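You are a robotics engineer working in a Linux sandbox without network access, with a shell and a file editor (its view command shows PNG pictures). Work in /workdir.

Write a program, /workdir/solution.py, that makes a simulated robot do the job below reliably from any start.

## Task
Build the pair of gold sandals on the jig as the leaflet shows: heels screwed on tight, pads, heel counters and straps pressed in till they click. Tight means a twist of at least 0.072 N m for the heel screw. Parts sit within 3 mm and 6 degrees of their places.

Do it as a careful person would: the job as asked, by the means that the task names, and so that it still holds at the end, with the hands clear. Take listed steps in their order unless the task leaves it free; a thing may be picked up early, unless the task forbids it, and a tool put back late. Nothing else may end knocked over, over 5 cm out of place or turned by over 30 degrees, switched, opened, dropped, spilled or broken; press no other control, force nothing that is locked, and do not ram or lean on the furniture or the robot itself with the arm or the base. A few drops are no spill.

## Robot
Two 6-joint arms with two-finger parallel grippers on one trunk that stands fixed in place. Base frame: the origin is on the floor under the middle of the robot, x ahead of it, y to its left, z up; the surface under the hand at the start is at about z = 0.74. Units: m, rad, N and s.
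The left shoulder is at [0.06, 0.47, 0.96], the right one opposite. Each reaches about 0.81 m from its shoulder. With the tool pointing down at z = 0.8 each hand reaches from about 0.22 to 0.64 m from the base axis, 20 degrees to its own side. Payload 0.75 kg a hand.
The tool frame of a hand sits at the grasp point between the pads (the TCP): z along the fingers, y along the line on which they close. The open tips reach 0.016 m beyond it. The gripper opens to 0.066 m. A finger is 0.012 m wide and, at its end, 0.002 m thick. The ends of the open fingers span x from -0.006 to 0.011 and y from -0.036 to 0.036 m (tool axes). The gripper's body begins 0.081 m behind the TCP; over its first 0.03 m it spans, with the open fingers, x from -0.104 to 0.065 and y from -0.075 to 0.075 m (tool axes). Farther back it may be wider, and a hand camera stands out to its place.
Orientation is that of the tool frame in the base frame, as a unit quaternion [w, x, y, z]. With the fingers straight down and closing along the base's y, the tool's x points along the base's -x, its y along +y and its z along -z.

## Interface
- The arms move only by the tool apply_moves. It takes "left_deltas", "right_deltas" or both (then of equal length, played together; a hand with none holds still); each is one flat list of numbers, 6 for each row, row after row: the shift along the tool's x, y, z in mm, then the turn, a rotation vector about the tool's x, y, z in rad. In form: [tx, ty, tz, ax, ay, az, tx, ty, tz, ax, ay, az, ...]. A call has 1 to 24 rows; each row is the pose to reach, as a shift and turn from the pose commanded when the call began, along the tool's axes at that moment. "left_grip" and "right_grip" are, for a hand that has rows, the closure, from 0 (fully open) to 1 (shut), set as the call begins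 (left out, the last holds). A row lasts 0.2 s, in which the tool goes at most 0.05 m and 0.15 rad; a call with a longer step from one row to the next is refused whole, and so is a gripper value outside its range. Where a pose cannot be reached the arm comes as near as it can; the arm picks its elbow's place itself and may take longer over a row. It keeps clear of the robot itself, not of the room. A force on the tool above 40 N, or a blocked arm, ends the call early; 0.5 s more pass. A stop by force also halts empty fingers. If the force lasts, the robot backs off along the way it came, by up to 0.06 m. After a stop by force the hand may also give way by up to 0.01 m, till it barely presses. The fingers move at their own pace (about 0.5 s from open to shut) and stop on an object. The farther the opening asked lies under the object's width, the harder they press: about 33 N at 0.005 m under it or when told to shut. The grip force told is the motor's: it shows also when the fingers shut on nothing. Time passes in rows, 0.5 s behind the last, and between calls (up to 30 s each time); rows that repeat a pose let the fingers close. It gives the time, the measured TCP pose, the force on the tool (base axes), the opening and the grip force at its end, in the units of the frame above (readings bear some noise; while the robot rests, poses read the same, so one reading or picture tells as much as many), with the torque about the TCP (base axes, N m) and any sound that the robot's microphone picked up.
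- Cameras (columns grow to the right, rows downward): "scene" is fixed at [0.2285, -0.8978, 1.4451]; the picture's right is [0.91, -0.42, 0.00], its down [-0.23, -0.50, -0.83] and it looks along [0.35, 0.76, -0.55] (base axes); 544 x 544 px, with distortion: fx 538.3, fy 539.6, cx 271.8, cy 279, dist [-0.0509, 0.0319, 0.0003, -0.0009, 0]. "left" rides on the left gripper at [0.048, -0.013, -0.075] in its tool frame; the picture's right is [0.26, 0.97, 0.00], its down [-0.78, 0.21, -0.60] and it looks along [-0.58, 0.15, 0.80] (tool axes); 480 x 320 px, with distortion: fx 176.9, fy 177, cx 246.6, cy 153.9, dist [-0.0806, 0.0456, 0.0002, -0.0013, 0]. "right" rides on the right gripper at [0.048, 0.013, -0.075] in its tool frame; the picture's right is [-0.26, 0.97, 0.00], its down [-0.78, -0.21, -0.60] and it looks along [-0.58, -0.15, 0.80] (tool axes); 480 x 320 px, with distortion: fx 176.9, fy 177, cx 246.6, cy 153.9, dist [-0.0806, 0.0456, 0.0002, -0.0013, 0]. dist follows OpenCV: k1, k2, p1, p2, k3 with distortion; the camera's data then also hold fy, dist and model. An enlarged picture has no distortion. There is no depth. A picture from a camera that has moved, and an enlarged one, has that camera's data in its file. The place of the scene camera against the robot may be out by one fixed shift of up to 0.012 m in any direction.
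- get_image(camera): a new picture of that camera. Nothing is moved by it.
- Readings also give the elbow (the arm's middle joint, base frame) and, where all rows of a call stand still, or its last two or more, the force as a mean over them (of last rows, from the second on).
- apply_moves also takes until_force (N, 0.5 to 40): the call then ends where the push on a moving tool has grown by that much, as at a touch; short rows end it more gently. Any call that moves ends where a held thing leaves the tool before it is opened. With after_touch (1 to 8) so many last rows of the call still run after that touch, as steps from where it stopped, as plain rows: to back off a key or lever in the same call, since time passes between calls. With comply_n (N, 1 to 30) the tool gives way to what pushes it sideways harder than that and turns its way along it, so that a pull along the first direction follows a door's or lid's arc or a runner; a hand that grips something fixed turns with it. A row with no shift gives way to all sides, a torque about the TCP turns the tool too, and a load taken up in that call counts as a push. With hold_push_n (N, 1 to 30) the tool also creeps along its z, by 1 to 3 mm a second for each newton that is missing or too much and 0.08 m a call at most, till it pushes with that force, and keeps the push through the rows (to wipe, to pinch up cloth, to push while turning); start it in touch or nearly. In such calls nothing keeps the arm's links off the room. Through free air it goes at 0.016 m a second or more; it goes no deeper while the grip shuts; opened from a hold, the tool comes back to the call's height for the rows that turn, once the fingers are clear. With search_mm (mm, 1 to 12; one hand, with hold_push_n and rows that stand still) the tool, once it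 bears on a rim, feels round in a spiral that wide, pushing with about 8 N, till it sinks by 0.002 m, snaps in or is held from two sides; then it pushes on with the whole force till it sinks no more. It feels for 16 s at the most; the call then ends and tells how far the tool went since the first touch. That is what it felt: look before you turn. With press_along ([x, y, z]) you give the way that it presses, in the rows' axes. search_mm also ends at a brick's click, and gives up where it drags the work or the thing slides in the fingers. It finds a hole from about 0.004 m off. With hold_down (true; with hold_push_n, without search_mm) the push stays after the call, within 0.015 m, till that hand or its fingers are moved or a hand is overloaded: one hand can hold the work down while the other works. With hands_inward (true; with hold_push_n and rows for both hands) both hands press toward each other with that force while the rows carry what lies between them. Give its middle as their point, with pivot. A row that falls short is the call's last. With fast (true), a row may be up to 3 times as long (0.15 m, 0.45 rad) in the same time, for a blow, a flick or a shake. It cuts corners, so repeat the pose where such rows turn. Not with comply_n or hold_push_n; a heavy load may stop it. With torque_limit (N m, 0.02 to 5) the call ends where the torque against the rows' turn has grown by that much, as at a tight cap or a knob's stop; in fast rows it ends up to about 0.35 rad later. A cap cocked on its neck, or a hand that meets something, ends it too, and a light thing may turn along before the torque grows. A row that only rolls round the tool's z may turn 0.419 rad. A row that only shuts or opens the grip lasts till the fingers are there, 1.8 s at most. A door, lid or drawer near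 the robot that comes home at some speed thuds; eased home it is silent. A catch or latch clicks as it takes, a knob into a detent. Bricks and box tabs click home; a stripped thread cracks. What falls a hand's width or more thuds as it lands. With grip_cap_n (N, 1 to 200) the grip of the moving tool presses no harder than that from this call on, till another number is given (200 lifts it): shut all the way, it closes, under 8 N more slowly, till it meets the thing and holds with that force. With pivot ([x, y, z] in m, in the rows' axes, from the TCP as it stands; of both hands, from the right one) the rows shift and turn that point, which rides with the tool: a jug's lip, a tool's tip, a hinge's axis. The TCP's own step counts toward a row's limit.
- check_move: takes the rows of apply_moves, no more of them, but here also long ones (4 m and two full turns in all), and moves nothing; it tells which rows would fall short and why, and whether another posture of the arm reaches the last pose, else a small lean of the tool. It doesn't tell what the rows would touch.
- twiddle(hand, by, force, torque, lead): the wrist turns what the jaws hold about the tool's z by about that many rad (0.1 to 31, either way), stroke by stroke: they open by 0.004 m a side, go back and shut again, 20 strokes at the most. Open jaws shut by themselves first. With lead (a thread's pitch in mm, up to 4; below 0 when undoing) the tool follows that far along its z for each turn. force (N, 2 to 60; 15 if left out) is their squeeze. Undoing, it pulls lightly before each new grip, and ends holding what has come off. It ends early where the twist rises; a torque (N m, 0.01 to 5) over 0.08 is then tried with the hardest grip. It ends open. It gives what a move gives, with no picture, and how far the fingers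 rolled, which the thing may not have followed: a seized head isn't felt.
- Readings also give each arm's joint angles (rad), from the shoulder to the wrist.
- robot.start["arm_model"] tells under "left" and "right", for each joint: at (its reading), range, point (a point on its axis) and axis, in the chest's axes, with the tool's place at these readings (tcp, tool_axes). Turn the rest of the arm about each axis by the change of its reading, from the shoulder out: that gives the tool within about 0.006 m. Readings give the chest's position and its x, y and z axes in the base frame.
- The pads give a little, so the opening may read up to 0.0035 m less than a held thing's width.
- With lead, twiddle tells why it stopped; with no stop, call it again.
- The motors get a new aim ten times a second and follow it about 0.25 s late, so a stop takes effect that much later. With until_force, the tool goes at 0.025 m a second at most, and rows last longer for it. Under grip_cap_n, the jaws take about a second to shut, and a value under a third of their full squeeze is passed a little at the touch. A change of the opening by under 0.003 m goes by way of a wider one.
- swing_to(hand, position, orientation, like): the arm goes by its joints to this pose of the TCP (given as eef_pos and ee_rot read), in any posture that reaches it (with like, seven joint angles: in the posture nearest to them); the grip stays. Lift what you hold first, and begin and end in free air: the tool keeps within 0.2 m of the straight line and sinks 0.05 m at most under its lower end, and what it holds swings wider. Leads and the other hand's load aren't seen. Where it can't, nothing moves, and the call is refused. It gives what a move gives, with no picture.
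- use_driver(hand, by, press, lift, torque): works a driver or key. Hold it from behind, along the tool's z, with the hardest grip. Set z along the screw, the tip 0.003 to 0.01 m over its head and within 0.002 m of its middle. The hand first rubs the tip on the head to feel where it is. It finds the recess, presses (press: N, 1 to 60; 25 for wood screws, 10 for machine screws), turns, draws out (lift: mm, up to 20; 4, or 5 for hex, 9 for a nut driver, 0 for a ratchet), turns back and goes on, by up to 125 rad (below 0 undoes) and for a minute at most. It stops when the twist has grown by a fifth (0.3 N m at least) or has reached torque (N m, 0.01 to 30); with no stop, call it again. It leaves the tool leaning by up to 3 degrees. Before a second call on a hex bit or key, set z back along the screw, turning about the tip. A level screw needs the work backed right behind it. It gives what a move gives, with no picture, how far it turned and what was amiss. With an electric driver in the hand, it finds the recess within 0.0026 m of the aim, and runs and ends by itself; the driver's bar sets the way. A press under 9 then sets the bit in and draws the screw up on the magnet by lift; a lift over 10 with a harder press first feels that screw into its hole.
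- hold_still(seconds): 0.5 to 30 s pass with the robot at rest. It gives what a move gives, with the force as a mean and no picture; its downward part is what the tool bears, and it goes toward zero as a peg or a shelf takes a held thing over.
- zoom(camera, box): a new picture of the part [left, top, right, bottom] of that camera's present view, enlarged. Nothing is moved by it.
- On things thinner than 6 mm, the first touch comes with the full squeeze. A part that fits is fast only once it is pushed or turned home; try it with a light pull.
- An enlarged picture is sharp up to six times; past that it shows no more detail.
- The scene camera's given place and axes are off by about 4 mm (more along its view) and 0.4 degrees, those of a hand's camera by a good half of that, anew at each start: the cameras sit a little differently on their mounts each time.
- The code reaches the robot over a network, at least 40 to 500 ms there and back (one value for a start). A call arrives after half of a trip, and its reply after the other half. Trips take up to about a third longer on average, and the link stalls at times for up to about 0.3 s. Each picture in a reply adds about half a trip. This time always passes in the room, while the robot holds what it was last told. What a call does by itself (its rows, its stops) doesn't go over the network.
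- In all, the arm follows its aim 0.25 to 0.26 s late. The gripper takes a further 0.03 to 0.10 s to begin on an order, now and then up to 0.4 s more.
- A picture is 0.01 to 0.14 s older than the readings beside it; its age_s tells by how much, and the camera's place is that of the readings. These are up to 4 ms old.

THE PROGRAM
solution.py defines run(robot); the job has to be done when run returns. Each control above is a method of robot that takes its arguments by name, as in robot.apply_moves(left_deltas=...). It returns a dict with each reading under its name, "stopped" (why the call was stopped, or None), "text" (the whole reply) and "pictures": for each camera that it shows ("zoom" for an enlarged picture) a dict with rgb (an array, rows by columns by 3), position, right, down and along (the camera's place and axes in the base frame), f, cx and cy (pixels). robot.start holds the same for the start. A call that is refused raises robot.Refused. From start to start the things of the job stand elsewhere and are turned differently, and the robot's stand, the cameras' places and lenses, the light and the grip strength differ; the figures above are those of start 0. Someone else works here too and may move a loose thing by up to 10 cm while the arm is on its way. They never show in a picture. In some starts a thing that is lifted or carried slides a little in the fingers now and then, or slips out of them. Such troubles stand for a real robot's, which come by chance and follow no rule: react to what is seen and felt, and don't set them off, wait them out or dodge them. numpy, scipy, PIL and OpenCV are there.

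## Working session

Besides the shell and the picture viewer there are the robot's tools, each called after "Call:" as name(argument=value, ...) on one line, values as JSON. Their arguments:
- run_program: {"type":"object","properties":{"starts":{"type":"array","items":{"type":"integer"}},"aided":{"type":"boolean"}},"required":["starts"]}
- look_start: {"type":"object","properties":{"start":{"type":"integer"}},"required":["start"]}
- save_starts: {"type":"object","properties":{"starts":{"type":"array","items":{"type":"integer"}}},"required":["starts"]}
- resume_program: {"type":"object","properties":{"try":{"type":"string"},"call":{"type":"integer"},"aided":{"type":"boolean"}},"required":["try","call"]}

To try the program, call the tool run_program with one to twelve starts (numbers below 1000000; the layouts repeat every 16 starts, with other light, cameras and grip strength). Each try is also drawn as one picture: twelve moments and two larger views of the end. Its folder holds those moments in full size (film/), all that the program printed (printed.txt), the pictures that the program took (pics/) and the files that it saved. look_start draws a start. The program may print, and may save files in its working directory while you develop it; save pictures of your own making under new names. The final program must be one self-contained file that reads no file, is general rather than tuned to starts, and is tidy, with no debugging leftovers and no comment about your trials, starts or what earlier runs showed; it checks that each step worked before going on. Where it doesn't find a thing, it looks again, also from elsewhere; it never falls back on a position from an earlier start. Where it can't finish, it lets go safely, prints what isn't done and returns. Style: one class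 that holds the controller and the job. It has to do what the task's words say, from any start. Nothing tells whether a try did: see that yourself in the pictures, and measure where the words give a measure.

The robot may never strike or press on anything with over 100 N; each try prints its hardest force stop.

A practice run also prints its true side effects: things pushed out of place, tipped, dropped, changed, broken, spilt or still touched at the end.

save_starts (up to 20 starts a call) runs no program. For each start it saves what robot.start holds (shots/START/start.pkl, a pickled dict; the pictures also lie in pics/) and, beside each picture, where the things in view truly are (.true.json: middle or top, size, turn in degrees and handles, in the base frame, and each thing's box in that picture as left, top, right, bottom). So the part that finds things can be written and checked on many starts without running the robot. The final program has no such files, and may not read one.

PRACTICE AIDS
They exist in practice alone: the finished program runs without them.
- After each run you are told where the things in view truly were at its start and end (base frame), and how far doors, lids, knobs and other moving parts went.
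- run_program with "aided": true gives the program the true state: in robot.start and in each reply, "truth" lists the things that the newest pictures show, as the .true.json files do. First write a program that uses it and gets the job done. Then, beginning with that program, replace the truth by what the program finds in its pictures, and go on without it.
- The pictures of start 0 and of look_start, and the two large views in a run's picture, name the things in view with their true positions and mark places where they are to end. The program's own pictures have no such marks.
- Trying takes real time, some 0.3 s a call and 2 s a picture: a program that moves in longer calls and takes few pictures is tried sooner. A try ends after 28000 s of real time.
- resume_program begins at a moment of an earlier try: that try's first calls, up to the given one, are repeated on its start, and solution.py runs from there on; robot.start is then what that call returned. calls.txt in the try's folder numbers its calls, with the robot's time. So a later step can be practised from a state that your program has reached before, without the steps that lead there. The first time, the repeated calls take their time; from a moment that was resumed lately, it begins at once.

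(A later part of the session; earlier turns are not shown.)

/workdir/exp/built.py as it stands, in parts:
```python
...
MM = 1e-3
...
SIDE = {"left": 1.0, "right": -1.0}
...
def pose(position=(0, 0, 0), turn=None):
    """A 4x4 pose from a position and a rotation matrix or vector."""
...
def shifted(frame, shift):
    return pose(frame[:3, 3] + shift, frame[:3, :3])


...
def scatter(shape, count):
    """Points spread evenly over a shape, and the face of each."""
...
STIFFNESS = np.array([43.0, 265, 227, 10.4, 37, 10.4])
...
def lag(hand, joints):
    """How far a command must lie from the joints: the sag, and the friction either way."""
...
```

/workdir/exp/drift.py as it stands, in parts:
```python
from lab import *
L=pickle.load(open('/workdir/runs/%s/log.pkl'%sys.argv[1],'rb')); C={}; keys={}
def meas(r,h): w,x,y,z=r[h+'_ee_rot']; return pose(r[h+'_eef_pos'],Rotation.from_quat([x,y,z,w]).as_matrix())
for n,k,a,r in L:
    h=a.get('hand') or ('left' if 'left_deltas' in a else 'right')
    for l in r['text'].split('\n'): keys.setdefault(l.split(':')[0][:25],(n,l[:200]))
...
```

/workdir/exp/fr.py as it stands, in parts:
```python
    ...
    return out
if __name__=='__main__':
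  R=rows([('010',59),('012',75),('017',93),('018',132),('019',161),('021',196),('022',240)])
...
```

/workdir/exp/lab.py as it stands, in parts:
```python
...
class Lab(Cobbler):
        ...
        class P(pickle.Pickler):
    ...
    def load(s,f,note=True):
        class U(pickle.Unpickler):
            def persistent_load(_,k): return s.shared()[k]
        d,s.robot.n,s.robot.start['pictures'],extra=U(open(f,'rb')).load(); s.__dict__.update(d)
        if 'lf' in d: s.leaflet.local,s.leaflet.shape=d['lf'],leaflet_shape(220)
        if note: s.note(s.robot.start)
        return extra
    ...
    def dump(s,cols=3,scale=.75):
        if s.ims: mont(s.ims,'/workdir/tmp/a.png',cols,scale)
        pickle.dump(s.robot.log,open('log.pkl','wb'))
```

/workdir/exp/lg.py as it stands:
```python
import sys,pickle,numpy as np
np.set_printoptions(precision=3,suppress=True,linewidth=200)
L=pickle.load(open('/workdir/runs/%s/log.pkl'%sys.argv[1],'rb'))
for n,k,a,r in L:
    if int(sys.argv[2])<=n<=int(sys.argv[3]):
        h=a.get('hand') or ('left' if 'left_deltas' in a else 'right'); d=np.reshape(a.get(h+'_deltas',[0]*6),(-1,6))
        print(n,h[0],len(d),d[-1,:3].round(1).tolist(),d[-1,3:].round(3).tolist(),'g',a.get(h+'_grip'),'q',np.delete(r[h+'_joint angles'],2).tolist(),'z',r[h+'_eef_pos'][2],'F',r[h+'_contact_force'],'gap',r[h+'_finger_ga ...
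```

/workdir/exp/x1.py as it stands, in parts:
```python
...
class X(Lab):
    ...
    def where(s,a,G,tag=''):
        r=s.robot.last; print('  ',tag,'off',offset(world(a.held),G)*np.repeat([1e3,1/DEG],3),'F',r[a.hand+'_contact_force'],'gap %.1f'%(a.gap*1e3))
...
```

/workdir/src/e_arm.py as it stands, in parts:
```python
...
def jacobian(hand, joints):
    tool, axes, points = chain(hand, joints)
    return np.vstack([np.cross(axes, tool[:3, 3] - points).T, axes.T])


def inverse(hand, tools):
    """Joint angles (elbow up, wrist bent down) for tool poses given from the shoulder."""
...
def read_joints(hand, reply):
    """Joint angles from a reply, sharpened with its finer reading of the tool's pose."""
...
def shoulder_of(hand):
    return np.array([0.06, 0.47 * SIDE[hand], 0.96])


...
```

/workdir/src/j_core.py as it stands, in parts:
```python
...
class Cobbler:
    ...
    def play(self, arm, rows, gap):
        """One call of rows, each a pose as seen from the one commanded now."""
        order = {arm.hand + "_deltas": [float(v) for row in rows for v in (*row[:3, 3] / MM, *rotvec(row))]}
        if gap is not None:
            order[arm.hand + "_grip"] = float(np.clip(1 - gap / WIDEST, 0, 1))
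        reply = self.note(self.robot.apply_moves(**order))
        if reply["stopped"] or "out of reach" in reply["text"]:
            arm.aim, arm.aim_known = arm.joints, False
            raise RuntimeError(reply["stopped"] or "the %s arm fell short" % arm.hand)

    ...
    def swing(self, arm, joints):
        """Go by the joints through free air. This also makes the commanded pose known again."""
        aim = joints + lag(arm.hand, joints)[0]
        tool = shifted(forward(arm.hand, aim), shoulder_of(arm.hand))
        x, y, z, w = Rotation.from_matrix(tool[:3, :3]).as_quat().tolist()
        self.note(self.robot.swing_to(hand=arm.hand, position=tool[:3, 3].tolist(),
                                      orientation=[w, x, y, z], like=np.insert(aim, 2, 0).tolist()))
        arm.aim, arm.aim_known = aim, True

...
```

Call:
run_program(starts=[0,1,2,6], aided=true)

```text
start 0: the program ran to its end; ended at 952 s after 651 calls; force stops 0; side effects: none; picture: runs/034_start0/film.png
truly, at the start (base frame, m): block heel middle [0.626, 0.349, 0.774], turned 47.0 degrees; left sandal sole middle [0.505, 0.12, 0.775], turned -90.0 degrees; block heel middle [0.478, 0.409, 0.765], turned 120.0 degrees; right sandal sole middle [0.505, -0.24, 0.775], turned -90.0 degrees; heel pad middle [0.365, 0.225, 0.761], turned -90.0 degrees; heel counter middle [0.384, 0.288, 0.77], turned 166.0 degrees; wide strap middle [0.571, 0.42, 0.764], turned 160.0 degrees; bow strap middle [0.667, 0.193, 0.753], turned -148.0 degrees; heel pad middle [0.365, -0.345, 0.761], turned -90.0 degrees; heel counter middle [0.326, -0.271, 0.769], turned 138.0 degrees; wide strap middle [0.589, -0.323, 0.773], turned -94.0 degrees; bow strap middle [0.74, -0.474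, 0.747], turned 43.0 degrees; sandal kit board middle [0.49, -0.06, 0.767], turned -90.0 degrees; sandal jig middle [0.505, -0.06, 0.756], turned -90.0 degrees; cross screwdriver middle [0.49, -0.438, 0.764], turned 0.0 degrees
truly, at the end (base frame, m): block heel middle [0.412, -0.114, 0.782], turned -96.0 degrees; left sandal sole middle [0.504, -0.006, 0.783], turned -90.0 degrees; block heel middle [0.412, -0.005, 0.782], turned -94.0 degrees; right sandal sole middle [0.504, -0.116, 0.783], turned -90.0 degrees; heel screw middle [0.414, -0.115, 0.806], turned -119.0 degrees; heel pad middle [0.365, 0.225, 0.761], turned -90.0 degrees; heel counter middle [0.384, 0.288, 0.77], turned 166.0 degrees; wide strap middle [0.571, 0.42, 0.764], turned 160.0 degrees; bow strap middle [0.667, 0.193, 0.753], turned -148.0 degrees; heel screw middle [0.414, -0.005, 0.807], turned -165.0 degrees; heel pad middle [0.365, -0.345, 0.761], turned -90.0 degrees; heel counter middle [0.326, -0.271, 0.769], turned 138.0 degrees; wide strap middle [0.589, -0.323, 0.773], turned -94.0 degrees; bow strap middle [0.74, -0.474, 0.747], turned 43.0 degrees; sandal kit board middle [0.49, -0.06, 0.767], turned -90.0 degrees; sandal jig middle [0.505, -0.06, 0.756], turned -90.0 degrees
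left [('screw', ['left'])] #492 the screw is not down|#642 the fingers missed the screw's head|#651 the screw does not sit right cpu 48 real 1342

start 1: the program ran to its end; ended at 1418 s after 919 calls; force stops 0; side effects: none; picture: runs/034_start1/film.png
truly, at the start (base frame, m): block heel middle [0.718, 0.352, 0.765], turned -102.0 degrees; left sandal sole middle [0.455, 0.17, 0.775], turned -90.0 degrees; block heel middle [0.685, 0.257, 0.765], turned -169.0 degrees; right sandal sole middle [0.455, -0.19, 0.775], turned -90.0 degrees; heel pad middle [0.315, 0.275, 0.761], turned -90.0 degrees; heel counter middle [0.565, 0.297, 0.774], turned -74.0 degrees; wide strap middle [0.323, 0.336, 0.773], turned 129.0 degrees; bow strap middle [0.284, 0.167, 0.756], turned -65.0 degrees; heel screw middle [0.275, 0.043, 0.758], turned -159.0 degrees; heel pad middle [0.315, -0.295, 0.761], turned -90.0 degrees; heel counter middle [0.416, -0.273, 0.774], turned -114.0 degrees; wide strap middle [0.48, -0.295, 0.775], turned -90.0 degrees; bow strap middle [0.536, -0.327, 0.77], turned -168.0 degrees; sandal jig middle [0.455, -0.01, 0.756], turned -90.0 degrees; sandal kit board middle [0.44, -0.01, 0.767], turned -90.0 degrees; cross screwdriver middle [0.44, -0.388, 0.764], turned 0.0 degrees
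truly, at the end (base frame, m): block heel middle [0.362, -0.065, 0.782], turned -90.0 degrees; left sandal sole middle [0.453, 0.04, 0.788], turned -91.0 degrees; block heel middle [0.36, 0.042, 0.788], turned -96.0 degrees; right sandal sole middle [0.455, -0.064, 0.783], turned -90.0 degrees; heel pad middle [0.315, 0.275, 0.761], turned -90.0 degrees; heel counter middle [0.565, 0.298, 0.774], turned -74.0 degrees; wide strap middle [0.323, 0.336, 0.773], turned 128.0 degrees; bow strap middle [0.284, 0.167, 0.756], turned -65.0 degrees; heel screw middle [0.275, 0.043, 0.758], turned -159.0 degrees; heel pad middle [0.315, -0.295, 0.761], turned -90.0 degrees; heel counter middle [0.416, -0.273, 0.774], turned -114.0 degrees; wide strap middle [0.48, -0.295, 0.775], turned -90.0 degrees; bow strap middle [0.535, -0.325, 0.77], turned -168.0 degrees; cross screwdriver middle [0.44, -0.388, 0.764], turned 0.0 degrees; sandal jig middle [0.455, -0.01, 0.756], turned -90.0 degrees; sandal kit board middle [0.44, -0.01, 0.767], turned -90.0 degrees
left [('screw', ['left', 'right'])] #570 the screw does not sit right|#580 stopped in row 5 (left hand): the held thing left the tool; the commanded pose is now the measured one|#919 a part is missing: screw cpu 127 real 1953

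start 2: the program ran to its end; ended at 774 s after 534 calls; force stops 0; side effects: sd screw1 is still touched; picture: runs/034_start2/film.png
truly, at the start (base frame, m): block heel middle [0.519, 0.273, 0.774], turned 74.0 degrees; left sandal sole middle [0.455, 0.12, 0.775], turned -90.0 degrees; block heel middle [0.675, 0.286, 0.765], turned 104.0 degrees; right sandal sole middle [0.455, -0.24, 0.775], turned -90.0 degrees; heel screw middle [0.381, 0.46, 0.749], turned 172.0 degrees; heel pad middle [0.315, 0.225, 0.761], turned -90.0 degrees; heel counter middle [0.443, 0.275, 0.77], turned -120.0 degrees; wide strap middle [0.6, 0.401, 0.764], turned -121.0 degrees; bow strap middle [0.402, 0.372, 0.758], turned 65.0 degrees; heel screw middle [0.607, 0.208, 0.758], turned -5.0 degrees; heel pad middle [0.315, -0.345, 0.761], turned -90.0 degrees; heel counter middle [0.678, -0.392, 0.76], turned 83.0 degrees; wide strap middle [0.424, -0.34, 0.773], turned 106.0 degrees; bow strap middle [0.56, -0.324, 0.769], turned -15.0 degrees; sandal jig middle [0.455, -0.06, 0.756], turned -90.0 degrees; sandal kit board middle [0.44, -0.06, 0.767], turned -90.0 degrees
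truly, at the end (base frame, m): block heel middle [0.362, -0.112, 0.784], turned -94.0 degrees; left sandal sole middle [0.455, -0.005, 0.783], turned -90.0 degrees; block heel middle [0.362, -0.005, 0.782], turned -90.0 degrees; right sandal sole middle [0.454, -0.112, 0.786], turned -91.0 degrees; heel pad middle [0.315, 0.225, 0.761], turned -90.0 degrees; heel counter middle [0.443, 0.275, 0.77], turned -120.0 degrees; wide strap middle [0.6, 0.401, 0.764], turned -121.0 degrees; bow strap middle [0.402, 0.372, 0.757], turned 65.0 degrees; heel screw middle [0.364, -0.109, 0.808], turned 72.0 degrees; heel pad middle [0.315, -0.345, 0.761], turned -90.0 degrees; heel counter middle [0.678, -0.392, 0.76], turned 83.0 degrees; wide strap middle [0.424, -0.34, 0.773], turned 106.0 degrees; bow strap middle [0.56, -0.324, 0.769], turned -15.0 degrees; sandal kit board middle [0.44, -0.06, 0.767], turned -90.0 degrees; sandal jig middle [0.455, -0.06, 0.756], turned -90.0 degrees; sandal leaflet middle [0.74, -0.093, 0.873], turned -85.0 degrees
left [('screw', ['left', 'right'])] #283 the heel is not seen where it should be|#386 the right sole is not where it was|#534 the fingers missed the screw's head cpu 52 real 1087

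start 6: the program ran to its end; ended at 795 s after 564 calls; force stops 0; side effects: none; picture: runs/034_start6/film.png
truly, at the start (base frame, m): block heel middle [0.339, 0.504, 0.765], turned -179.0 degrees; left sandal sole middle [0.405, 0.22, 0.775], turned -90.0 degrees; block heel middle [0.483, 0.546, 0.765], turned -64.0 degrees; right sandal sole middle [0.405, -0.14, 0.775], turned -90.0 degrees; heel screw middle [0.266, 0.382, 0.758], turned -14.0 degrees; heel pad middle [0.265, 0.325, 0.761], turned -90.0 degrees; heel counter middle [0.565, 0.545, 0.76], turned -173.0 degrees; wide strap middle [0.362, 0.415, 0.773], turned 53.0 degrees; bow strap middle [0.51, 0.379, 0.769], turned 127.0 degrees; heel screw middle [0.395, 0.349, 0.758], turned 162.0 degrees; heel pad middle [0.265, -0.245, 0.761], turned -90.0 degrees; heel counter middle [0.582, -0.271, 0.761], turned 153.0 degrees; wide strap middle [0.445, -0.257, 0.773], turned 158.0 degrees; bow strap middle [0.347, -0.296, 0.769], turned -178.0 degrees; sandal jig middle [0.405, 0.04, 0.756], turned -90.0 degrees; sandal kit board middle [0.39, 0.04, 0.767], turned -90.0 degrees
truly, at the end (base frame, m): block heel middle [0.313, -0.014, 0.782], turned -96.0 degrees; left sandal sole middle [0.406, 0.095, 0.783], turned -90.0 degrees; block heel middle [0.313, 0.095, 0.782], turned -90.0 degrees; right sandal sole middle [0.406, -0.016, 0.783], turned -90.0 degrees; heel screw middle [0.266, 0.382, 0.758], turned -14.0 degrees; heel pad middle [0.265, 0.325, 0.761], turned -90.0 degrees; heel counter middle [0.565, 0.545, 0.76], turned -173.0 degrees; wide strap middle [0.362, 0.415, 0.773], turned 53.0 degrees; bow strap middle [0.51, 0.379, 0.769], turned 127.0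 degrees; heel screw middle [0.314, -0.015, 0.807], turned 63.0 degrees; heel pad middle [0.265, -0.245, 0.761], turned -90.0 degrees; heel counter middle [0.582, -0.272, 0.761], turned 153.0 degrees; wide strap middle [0.445, -0.257, 0.773], turned 158.0 degrees; bow strap middle [0.347, -0.296, 0.769], turned -178.0 degrees; sandal jig middle [0.405, 0.04, 0.756], turned -90.0 degrees; sandal kit board middle [0.39, 0.04, 0.767], turned -90.0 degrees
left [('screw', ['left', 'right'])] #277 stopped in row 7 (left hand): the held thing left the tool; the commanded pose is now the measured one|#492 the screw is not down|#564 the screw is not down cpu 49 real 1114
```

```bash
cd /workdir; sed -n '61,72p' tmp/load.txt
```

```text
%CPU   RSS COMMAND
0.40 0.33 0.42 1/145 5484
Mem:            3984         888        2915          13         407        3096
%CPU   RSS COMMAND
0.31 0.31 0.41 2/145 5491
Mem:            3984         920        2875          13         414        3063
```

```bash
cd /workdir && cat > tools/l.sh <<'E'
#!/bin/bash
# l.sh run from to : log lines between call numbers
awk -v a=$2 -v b=$3 '{ if (match($0,/^ *#[0-9]+/)) { s=substr($0,RSTART,RLENGTH); gsub(/[ #]/,"",s); n=s+0 } if (n>=a && n<=b) print }' /workdir/runs/$1/log.txt | sed 's/  */ /g; s/ t[0-9]* / /; s/measure_in_hand/inhand/; s/\[ /[/g; s/array//' | cut -c1-${4:-200}
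E
chmod +x tools/l.sh; tools/l.sh 034_start0 395 660 170
```

```text
#411 creep 21 (-0.2 0.8 14.5|2)(-0.5 0.8 14.2|1)(-1.0 1.2 11.4|1)(-1.0 1.6 9.6|1)(-1.3 1.3 9.2|2)(-0.1 -0.2 8.1|2)(0.5 -1.3 8.4|3)(0.2 -1.3 7.0|2)(-0.2 -1.0 4.8|4)
#417 meas gauge 2 0.89 [-0.6 1.2 -0.4 -0. 0.5 -0.4]
#417 sits screw right [-0. 0.3 4.6 -0. 0.5 -0. ] False [([-76, -55, 69], 11.0, 0)]
#417 STEP screw ['left', 'right']
#423 meas gauge 2 0.90 [-0.3 -0. -0. 0.4 -0.3 -0.4]
#423 sits screw right [-0.1 0.2 4.3 0.6 0.1 -0. ] False [([-76, -55, 69], 11.0, 0)]
 twist -0.002 0.105 proud 3.9 gap 7.2 [0.3 1.2 -0.5]
 twist 0.019 0.130 proud 3.6 gap 7.2 [0.6 0.9 -0.2]
 twist -0.020 0.062 proud 3.2 gap 7.2 [-0.3 0.5 -0.8]
 twist 0.022 0.135 proud 2.9 gap 7.2 [0.4 0.8 -0.7]
 twist 0.019 0.153 proud 2.8 gap 7.3 [0.2 0.7 -0.3]
 twist 0.009 0.114 proud 2.7 gap 7.3 [0.6 0.3 -0.4]
 twist 0.029 0.105 proud 2.6 gap 7.3 [1.1 1. -0.5]
 twist 0.081 0.131 proud 2.5 gap 7.3 [0.8 0.3 -0.4]
 twist -0.000 0.070 proud 2.4 gap 7.9 [0.9 -0.3 1. ]
 twist -0.010 0.109 proud 2.3 gap 7.9 [0.6 -0.1 0.9]
 twist -0.021 0.131 proud 2.2 gap 7.9 [0.4 0.2 0.8]
 twist 0.029 0.121 proud 2.1 gap 7.4 [0.4 0.3 -0.4]
 twist -0.010 0.144 proud 2.0 gap 7.4 [0.6 0.3 -0.4]
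 twist 0.039 0.145 proud 1.9 gap 7.4 [0.6 0.7 -0.6]
#492 meas gauge 2 0.84 [-0.5 -0. -2.2 0.1 -0.8 -0.3]
#492 sits screw right [0.5 0.8 1.9 0.7 -0.8 0. ] False [([-76, -55, 67], 42.0, 0)]
Mishap: the screw is not down
#492 MISHAP ['advance', 'advance', 'tighten']
#492 STEP screw ['left', 'right']
#497 meas gauge 2 0.86 [0. 0. 0. -0.2 0.1 -0.2]
#497 sits screw right [0.6 0.9 1.9 0.7 -0.7 0. ] False [([-76, -55, 67], 42.0, 0)]
 twist -0.021 0.112 proud 1.5 gap 7.5 [0.3 0.4 0.5]
 twist 0.029 0.129 proud 1.2 gap 7.5 [0.1 0.4 0.4]
 twist 0.100 0.133 proud 1.1 gap 7.7 [1. 0.6 0.2]
 twist 0.031 0.113 proud 1.0 gap 7.8 [0.2 0.1 -0.1]
 twist -0.020 0.096 proud 0.9 gap 7.8 [0.3 0.4 -0.1]
 twist 0.051 0.106 proud 0.8 gap 7.8 [0.5 0.6 -0.3]
 twist 0.021 0.145 proud 0.7 gap 7.8 [0.4 -0.7 -0.7]
#537 meas gauge 2 0.82 [-0. 0.9 -1.2 -1.5 -0.9 0.5]
#537 sits screw right [0.4 0.9 0.7 -0.9 -1.7 0. ] False [([-76, -55, 66], -119.0, 0)]
#537 STEP screw ['left']
#537 plan screw 0.4 l9/t11
#539 meas close_in 1 0.77 [-0. 0.2 -0.1 0.8 0.5 -0. ]
#548 pinch left screw gap 8.0 of 9.0 33.6 [-0.8 -0.3 -1.2]
#551 meas inhand 1 0.87 [0.7 0.6 0.8 -2.7 -0.8 0.6]
#555 meas inhand 1 0.87 [0.2 -0. -0. 0. 0.1 -0.1]
#559 meas gauge 2 0.89 [-0.7 0.8 -0.3 0.4 -0.1 -2. ]
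#578 creep 18 (-0.1 0.5 12.9|1)(0.2 0.4 12.7|1)(0.3 0.4 12.6|2)(1.0 -0.2 10.9|3)(0.9 -0.3 9.9|3)(1.0 -0.2 9.1|2)(0.9 -0.2 8.3|3)(1.1 -0.5 6.8|2)(0.7 -0.8 4.6|8)
#584 meas gauge 2 0.88 [0.4 -0.5 0.3 -0.4 0.2 -0.4]
#584 sits screw left [-0.1 0.2 4.5 -0.8 0. -0. ] False [([-76, 55, 69], 40.0, 0)]
#584 STEP screw ['left']
#589 meas gauge 2 0.90 [-0.1 0.1 -0.2 0.5 -0.3 0. ]
#589 sits screw left [-0.2 0.2 4.4 -0.1 -0.2 -0. ] False [([-76, -55, 66], -119.0, 0), ([-76, 55, 69], 40.0, 0)]
 twist 0.009 0.085 proud 4.1 gap 7.4 [1.6 1.7 0.2]
 twist 0.031 0.031 proud 3.7 gap 7.4 [0.5 1. -0.4]
 twist 0.021 0.111 proud 3.4 gap 7.5 [-0.2 0.1 -2. ]
 twist 0.021 0.080 proud 3.0 gap 7.2 [-0.2 0.2 -2.4]
 twist -0.009 0.018 proud 2.7 gap 7.7 [0.4 1. 0.4]
 twist -0.011 0.120 proud 2.4 gap 7.7 [0.7 1. 0.6]
Mishap: the fingers missed the screw's head
#642 MISHAP ['advance', 'advance', 'tighten']
#645 STEP screw ['left']
#651 meas gauge 2 0.62 [0. 1.6 -0.9 0.1 -0.7 -0.2]
#651 sits screw left [1.4 2.3 3.5 -0. -0.8 -0. ] False [([-76, -55, 66], -119.0, 0), ([-76, 55, 67], -165.0, 0)]
Mishap: the screw does not sit right
#651 MISHAP ['advance', 'advance', 'tighten', 'check']
```

```bash
cd /workdir && sed 's/  */ /g' runs/028_start6/printed.txt | cut -c1-150 | head -30; echo; tools/l.sh 034_start1 525 600 190; echo; tools/l.sh 034_start2 250 292 190; echo;  tools/l.sh 034_start2 470 540 150; echo; tools/l.sh 034_start6 268 300
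```

```text
 turn -0.20 [0.2 1.9 0.8] j6 2.869 lag 13 Mz -0.07 gap 7.7 32.7
 ([-76, 55, 65], -9.0, 0) ([-77, 55, 42], -95.0, 0) [([15, 54, 44], -90.0, 0)]
 turn 1.20 [0.2 3.5 1.3] j6 1.686 lag -9 Mz 0.09 gap 7.7 33.4
 ([-77, 56, 65], -76.0, 1) ([-78, 56, 42], -96.0, 1) [([14, 55, 44], -90.0, 1)]
 turn -0.20 [0.3 2.9 1.2] j6 1.866 lag 12 Mz -0.03 gap 7.7 33.0
 ([-77, 56, 65], -66.0, 1) ([-78, 56, 42], -92.0, 1) [([15, 54, 44], -90.0, 1)]
 turn 1.20 [0.4 3.8 1.7] j6 0.689 lag -9 Mz 0.01 gap 7.7 33.1
 ([-77, 58, 65], -133.0, 2) ([-78, 57, 43], -92.0, 3) [([15, 55, 45], -90.0, 3)]
 turn -0.15 [0.4 3.2 1.5] j6 0.822 lag 7 Mz -0.04 gap 7.7 32.1
 ([-77, 57, 65], -126.0, 2) ([-78, 56, 43], -92.0, 2) [([15, 56, 45], -90.0, 2)]
 turn 1.20 [-0. 2.8 1.5] j6 -0.356 lag -8 Mz 0.06 gap 7.7 33.2
 ([-76, 58, 65], 168.0, 2) ([-78, 57, 43], -92.0, 2) [([15, 56, 45], -90.0, 2)]
 turn -0.15 [0.1 2.8 1.5] j6 -0.223 lag 9 Mz -0.04 gap 7.7 32.9
 ([-76, 58, 65], 175.0, 2) ([-78, 57, 43], -91.0, 2) [([15, 57, 45], -89.0, 2)]
 turn 1.40 [0.2 1.4 0.8] j6 -1.596 lag -13 Mz 0.1 gap 7.8 33.0
 ([-76, 56, 64], 132.0, 0) ([-78, 56, 42], -92.0, 0) [([15, 54, 44], -90.0, 0)]
 fast [0.4 0.7 0.7] j6 -1.983 lag -26 Mz 0.14 gap 7.7 33.1
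 ([-76, 55, 64], 132.0, 1) ([-78, 55, 42], -92.0, 1) [([15, 54, 44], -90.0, 1)]
 fast [0.7 0.1 0.8] j6 -2.392 lag -17 Mz 0.13 gap 7.8 33.2
 ([-76, 54, 65], 126.0, 1) ([-78, 55, 42], -92.0, 1) [([15, 54, 44], -90.0, 1)]
CK snug call 342
 turn -0.05 [0.9 0.1 0.7] j6 -2.370 lag 11 Mz -0.1 gap 7.8 32.8
 ([-76, 54, 65], 126.0, 1) ([-78, 55, 42], -92.0, 1) [([15, 54, 44], -90.0, 1)]
 turn -0.05 [0.9 0.2 0.7] j6 -2.326 lag 17 Mz -0.12 gap 7.8 32.7
 ([-76, 54, 64], 127.0, 0) ([-78, 55, 42], -91.0, 0) [([15, 55, 44], -89.0, 0)]
 turn -0.05 [0.6 0.3 0.7] j6 -2.274 lag 15 Mz -0.16 gap 7.8 32.9
 ([-76, 54, 64], 129.0, 0) ([-78, 55, 42], -91.0, 0) [([15, 55, 44], -89.0, 0)]

#570 meas gauge 2 0.71 [-0.9 2.2 -0.3 5.5 1.3 -1.1]
#570 sits screw left [-0.3 3. 4.3 5.4 1.4 0. ] False [([-76, 56, 64], 90.0, 0), ([-165, 53, 18], -159.0, 0)]
Mishap: the screw does not sit right
#570 MISHAP ['advance', 'advance', 'tighten', 'check']
#570 STEP screw ['left', 'right']
#570 plan screw 0.8 l9/t0
#570 plan screw 0.2 r9/t0
#570 plan screw 0.8 l9/t0
#572 meas close_in 1 0.86 [0.2 -1.2 -0. 0.3 -0.4 -0.1]
#578 pinch left screw gap 7.6 of 9.0 32.9 [-0.6 -0.2 -0.2]
 #580 apply_moves: stopped in row 5 (left hand): the held thing left the tool; the commanded pose is now the measured one
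Mishap: stopped in row 5 (left hand): the held thing left the tool; the commanded pose is now the measured one
#580 MISHAP ['advance', 'advance', 'fetch', 'pick', 'follow', 'send', 'play']
#590 examine [-76. 55. 29.] None

#255 pinch left heel gap 45.0 of 46.8 33.3 [-1.7 0.2 -3.9]
#258 meas inhand 1 0.93 [0.5 -0.4 0.1 0.4 0.3 -0.2]
#261 meas inhand 1 0.93 [-0. 0.1 0.1 0.1 0.1 -0. ]
#265 meas gauge 2 0.97 [-0.1 0.6 0. 0.2 -0.2 0.2]
#277 creep 11 (-0.8 0.8 11.2|1)(-0.1 0.2 9.4|1)(0.4 -0.4 8.1|0)(1.7 -0.4 6.9|0)(0.8 -0.3 5.5|2)(0.6 -0.2 5.1|4)(0.2 -0.6 4.4|2)(-0.4 0.2 0.7|1)(-0.5 -0.0 0.1|2)
#283 meas gauge 2 0.24 [0. 0. 0. 0. 0. 0.]
Mishap: the heel is not seen where it should be
#283 MISHAP ['advance', 'advance', 'insert', 'check', 'gauge', 'gauge']
#290 examine [-76. 53. 48.] ('heel', ([-74., 52., 20.]), 'up 0.97')
#290 STEP heel ['left']
#290 plan heel 0.2 l47/t0

#471 creep 17 (-0.1 -0.5 14.0|2)(-0.4 -0.1 11.8|1)(-0.1 -0.7 11.9|2)(0.3 -1.1 11.7|3)(-0.0 -0.6 9.6|2)(0.2 -0.8 9.4|2)(0.1 -0.8 7.7|3)(0.2 -0.5 6.1|2)
#477 meas gauge 2 0.89 [-0.9 0.3 -0.6 0.4 -0.4 -0. ]
#477 sits screw right [-0.3 -0.2 4.6 0.3 -0.3 0. ] False [([-59, 520, 9], 172.0, 0), ([-76, -55, 69], -37.0, 0)]
#477 STEP screw ['left', 'right']
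#483 meas gauge 2 0.89 [0. 0.4 -0.2 0.4 0.1 -0.4]
#483 sits screw right [-0.2 -0.2 4.2 1.1 -0.3 0. ] False [([-59, 520, 9], 172.0, 0), ([-76, -55, 69], -37.0, 0)]
 twist 0.005 0.051 proud 3.8 gap 7.0 [-0.2 0.3 -0.2]
 twist -0.017 0.125 proud 3.5 gap 7.0 [0. 0.4 -0.2]
 twist 0.026 0.095 proud 3.2 gap 7.4 [-0.4 0.8 -0.3]
 twist 0.027 0.084 proud 2.8 gap 7.4 [0.1 1.2 -0.2]
 twist -0.011 0.085 proud 2.5 gap 7.4 [-0.1 0.2 0.3]
 twist -0.009 0.119 proud 2.1 gap 7.4 [0.1 0.7 0.3]
 twist 0.003 0.163 proud 1.8 gap 7.3 [0.4 0.4 0.2]
 twist 0.030 0.163 proud 1.5 gap 7.3 [0.4 0.2 0.2]
 twist -0.017 0.109 proud 1.4 gap 7.2 [0.8 0.4 0.1]
 twist 0.063 0.122 proud 1.2 gap 7.6 [0.7 0.2 0. ]
Mishap: the fingers missed the screw's head
#534 MISHAP ['advance', 'advance', 'tighten']

#275 pinch left left sole gap 52.8 of 53.2 32.7 [0.3 0.5 -0.3]
 #277 apply_moves: stopped in row 7 (left hand): the held thing left the tool; the commanded pose is now the measured one
Mishap: stopped in row 7 (left hand): the held thing left the tool; the commanded pose is now the measured one
#277 MISHAP ['advance', 'advance', 'fetch', 'pick', 'follow', 'send', 'play']
#288 examine [16. 179. 21.] ('left sole', ([-82., 182., 10.]), 'up 1.00')
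#288 STEP sole ['left', 'right']
#288 plan left sole 0.4 l53/t0
#288 plan right sole 0.5 r53/t0
#288 plan left sole 0.4 l53/t0
#290 meas close_in 1 0.93 [-0.2 0.1 -0.5 -0.2 -0.2 0. ]
#295 pinch left left sole gap 53.0 of 53.2 32.8 [0.2 0.4 -0.5]
#298 meas inhand 1 0.93 [-0. 0.2 -0. 0.3 0.2 -0.1]
#300 meas inhand 1 0.93 [0. -0.1 -0. -0.1 0. 0.1]
```

```bash
cd /workdir && python exp/lg.py 034_start2 248 255 | cut -c1-190; python exp/lg.py 034_start2 276 281| cut -c1-190; tools/l.sh 034_start2 384 400; ls runs/034_start2/pics | head -5; ls runs/034_start2/pics | wc -l;  ls runs/034_start2/v | tr '\n' ' '
```

```text
248 l 8 [-0.2, -0.2, 15.0] [-0.0, 0.001, 0.0] g None q [0.419, 1.131, 0.644, -0.407, 1.159, -1.981] z 0.7924 F [9.5, -3.4, -1.2] gap 0.066
249 l 3 [-0.6, -0.2, 1.1] [0.001, -0.001, 0.001] g None q [0.422, 1.131, 0.67, -0.41, 1.147, -1.97] z 0.784 F [5.7, -2.7, -1.2] gap 0.066
250 l 6 [-0.0, 0.0, 0.0] [-0.0, 0.001, -0.0] g None q [0.422, 1.131, 0.653, -0.41, 1.161, -1.972] z 0.7902 F [-8.3, 3.3, -0.7] gap 0.066
251 l 3 [0.2, 0.2, -0.1] [-0.001, 0.001, -0.0] g None q [0.422, 1.136, 0.634, -0.403, 1.166, -1.981] z 0.7917 F [7.6, -3.9, -0.2] gap 0.066
252 l 3 [0.1, 0.0, 0.0] [0.002, -0.002, 0.0] g None q [0.422, 1.136, 0.646, -0.407, 1.162, -1.979] z 0.7882 F [-6.9, 3.6, -0.4] gap 0.066
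253 l 3 [-0.1, -0.0, -0.0] [-0.001, 0.001, -0.0] g None q [0.422, 1.136, 0.634, -0.407, 1.166, -1.979] z 0.7921 F [8.6, -4.2, -1.1] gap 0.066
254 l 3 [0.0, 0.0, -0.0] [0.001, -0.001, -0.0] g None q [0.422, 1.136, 0.63, -0.407, 1.169, -1.981] z 0.7936 F [9.2, -4.8, -0.6] gap 0.066
255 l 5 [0.0, 0.0, 0.0] [0.0, 0.0, 0.0] g 1.0 q [0.421, 1.134, 0.63, -0.407, 1.169, -1.981] z 0.7936 F [8.9, -3.8, 1.0] gap 0.045
276 l 1 [-0.3, 0.4, 0.7] [-0.001, -0.0, -0.0] g None q [0.883, 1.068, 0.705, 0.337, 1.489, 1.234] z 0.8043 F [5.3, -5.6, 0.9] gap 0.045
277 l 1 [-0.6, -0.1, 1.4] [0.0, -0.0, 0.001] g None q [0.883, 1.068, 0.707, 0.337, 1.487, 1.234] z 0.8037 F [7.2, -6.5, 2.0] gap 0.045
278 l 2 [-0.1, -2.6, -7.8] [0.016, -0.004, -0.001] g None q [0.883, 1.066, 0.691, 0.337, 1.494, 1.239] z 0.8095 F [8.3, -7.4, 7.1] gap 0.045
279 l 3 [0.0, 0.0, 0.0] [0.0, 0.0, 0.0] g 0.0 q [0.883, 1.066, 0.693, 0.337, 1.492, 1.239] z 0.8095 F [-2.4, 3.3, -0.2] gap 0.0658
280 l 8 [0.1, -2.6, -20.9] [0.01, -0.004, -0.002] g None q [0.873, 1.063, 0.661, 0.33, 1.529, 1.25] z 0.82 F [1.7, -3.2, -1.6] gap 0.0658
281 l 7 [-1.2, -0.4, -30.4] [0.001, -0.0, -0.004] g None q [0.852, 1.061, 0.539, 0.335, 1.641, 1.267] z 0.858 F [-6.7, 6.9, -0.9] gap 0.0658
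#384 meas gauge 4 0.95 [0. 1.2 -0.6 0.8 -0.2 -0.4]
#384 sits sole left [-0.4 0.6 0.5 0.7 -0. -0.2] True [([15, 55, 43], -90.0, 0)]
#384 STEP sole ['right']
#384 plan right sole 0.4 r53/t0
#386 meas close_in 1 0.04 [0. 0. 0. 0. 0. 0.]
#386 pinch right right sole gap 66.0 of 53.2 0.1 [0.6 0.5 -45.4]
Mishap: the right sole is not where it was
#386 MISHAP ['advance', 'advance', 'fetch', 'pick', 'pinch_part', 'pinch_part', 'close_in']
#394 examine [15. -180. 36.] ('right sole', ([-85., -218., 9.]), 'up 1.00')
#394 STEP sole ['right']
#394 plan right sole 1.2 r50/t0
#396 meas close_in 1 0.93 [-0.3 -0.4 -0.3 -0. 0. 0. ]
000_left.json
000_left.png
000_right.json
000_right.png
000_scene.json
382
123_ex.jpg 130_ex.jpg 136_ex.jpg 143_ex.jpg 150_ex.jpg 157_ex.jpg 164_ex.jpg 170_ex.jpg 176_ex.jpg 182_ex.jpg 188_ex.jpg 195_ex.jpg 198_heel.jpg 207_heel.jpg 210_heel.jpg 214_heel.jpg 242_heel.jpg 244_heel.jpg 258_heel.jpg 261_heel.jpg 265_heel.jpg 283_heel.jpg 290_ex.jpg 293_heel.jpg 304_heel.jpg 306_heel.jpg 310_heel.jpg 335_heel.jpg 337_leftsole.jpg 350_leftsole.jpg 352_leftsole.jpg 358_leftsole.jpg 384_leftsole.jpg 386_rightsole.jpg 394_ex.jpg 396_rightsole.jpg 404_rightsole.jpg 406_rightsole.jpg 412_rightsole.jpg 437_rightsole.jpg 439_screw.jpg 446_screw.jpg 449_screw.jpg 453_screw.jpg 477_screw.jpg 483_screw.jpg 
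```

```bash
cd /workdir && cat > exp/tq.py <<'E'
from lab import *
def data(run):
    L=pickle.load(open('/workdir/runs/%s/log.pkl'%run,'rb')); C={}; out=[]
    for n,k,a,r in L:
        h=a.get('hand') or ('left' if 'left_deltas' in a else 'right')
        if k=='swing_to': w,x,y,z=a['orientation']; C[h]=pose(a['position'],Rotation.from_quat([x,y,z,w]).as_matrix()); continue
        if r['stopped'] or 'out of reach' in r['text']: C.pop(h,0)
        if h not in C: continue
        D=np.reshape(a[h+'_deltas'],(-1,6)); d=D[-1]; C[h]=C[h]@pose(d[:3]*MM,d[3:])
        q=read_joints(h,r); c=inverse(h,shifted(C[h],-shoulder_of(h))); tau=-jacobian(h,q).T@np.r_[r[h+'_contact_force'],r[h+'_moment']]
        out.append(np.r_[n,SIDE[h],q,c,tau,lag(h,q)[0],len(D)])
    return np.array(out)
if __name__=='__main__':
    import matplotlib; matplotlib.use('Agg'); import matplotlib.pyplot as P
    f,ax=P.subplots(4,4,figsize=(16,10))
    for row,S in zip(ax,(0,1,2,6)):
        A=data('034_start%d'%S); q,c,tau,sag=A[:,2:8],A[:,8:14],A[:,14:20],A[:,20:26]; e=(c-q-sag-tau/STIFFNESS)*1e3; col=np.where(A[:,1]>0,'b','r')
        row[0].scatter(q[:,2],e[:,2],4,col); row[1].scatter(q[:,2],e[:,1],4,col); row[2].scatter(A[:,0],e[:,2],4,col); row[3].scatter((c-q-sag)[:,2]*1e3,tau[:,2],4,col)
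    P.tight_layout(); P.savefig('/workdir/tmp/a.png',dpi=80)
E
cd exp; python tq.py
```

```text
Traceback (most recent call last):
  File "/workdir/exp/tq.py", line 14, in <module>
    import matplotlib; matplotlib.use('Agg'); import matplotlib.pyplot as P
    ^^^^^^^^^^^^^^^^^
ModuleNotFoundError: No module named 'matplotlib'
```

```bash
cd /workdir && wc -l src/* tools/* && ls
```

```text
      0 src/__pycache__
     78 src/a_geom.py
    165 src/b_mesh.py
    196 src/c_models.py
    264 src/d_vision.py
    135 src/e_arm.py
    293 src/f_plan.py
    215 src/g_find.py
    289 src/j_core.py
    242 src/k_see.py
     90 src/l_choose.py
    353 src/m_handle.py
      0 tools/__pycache__
     10 tools/build.py
      9 tools/ed.py
      3 tools/l.sh
     12 tools/mont.py
   2354 totalwc: src/__pycache__: Is a directory
wc: tools/__pycache__: Is a directory
```

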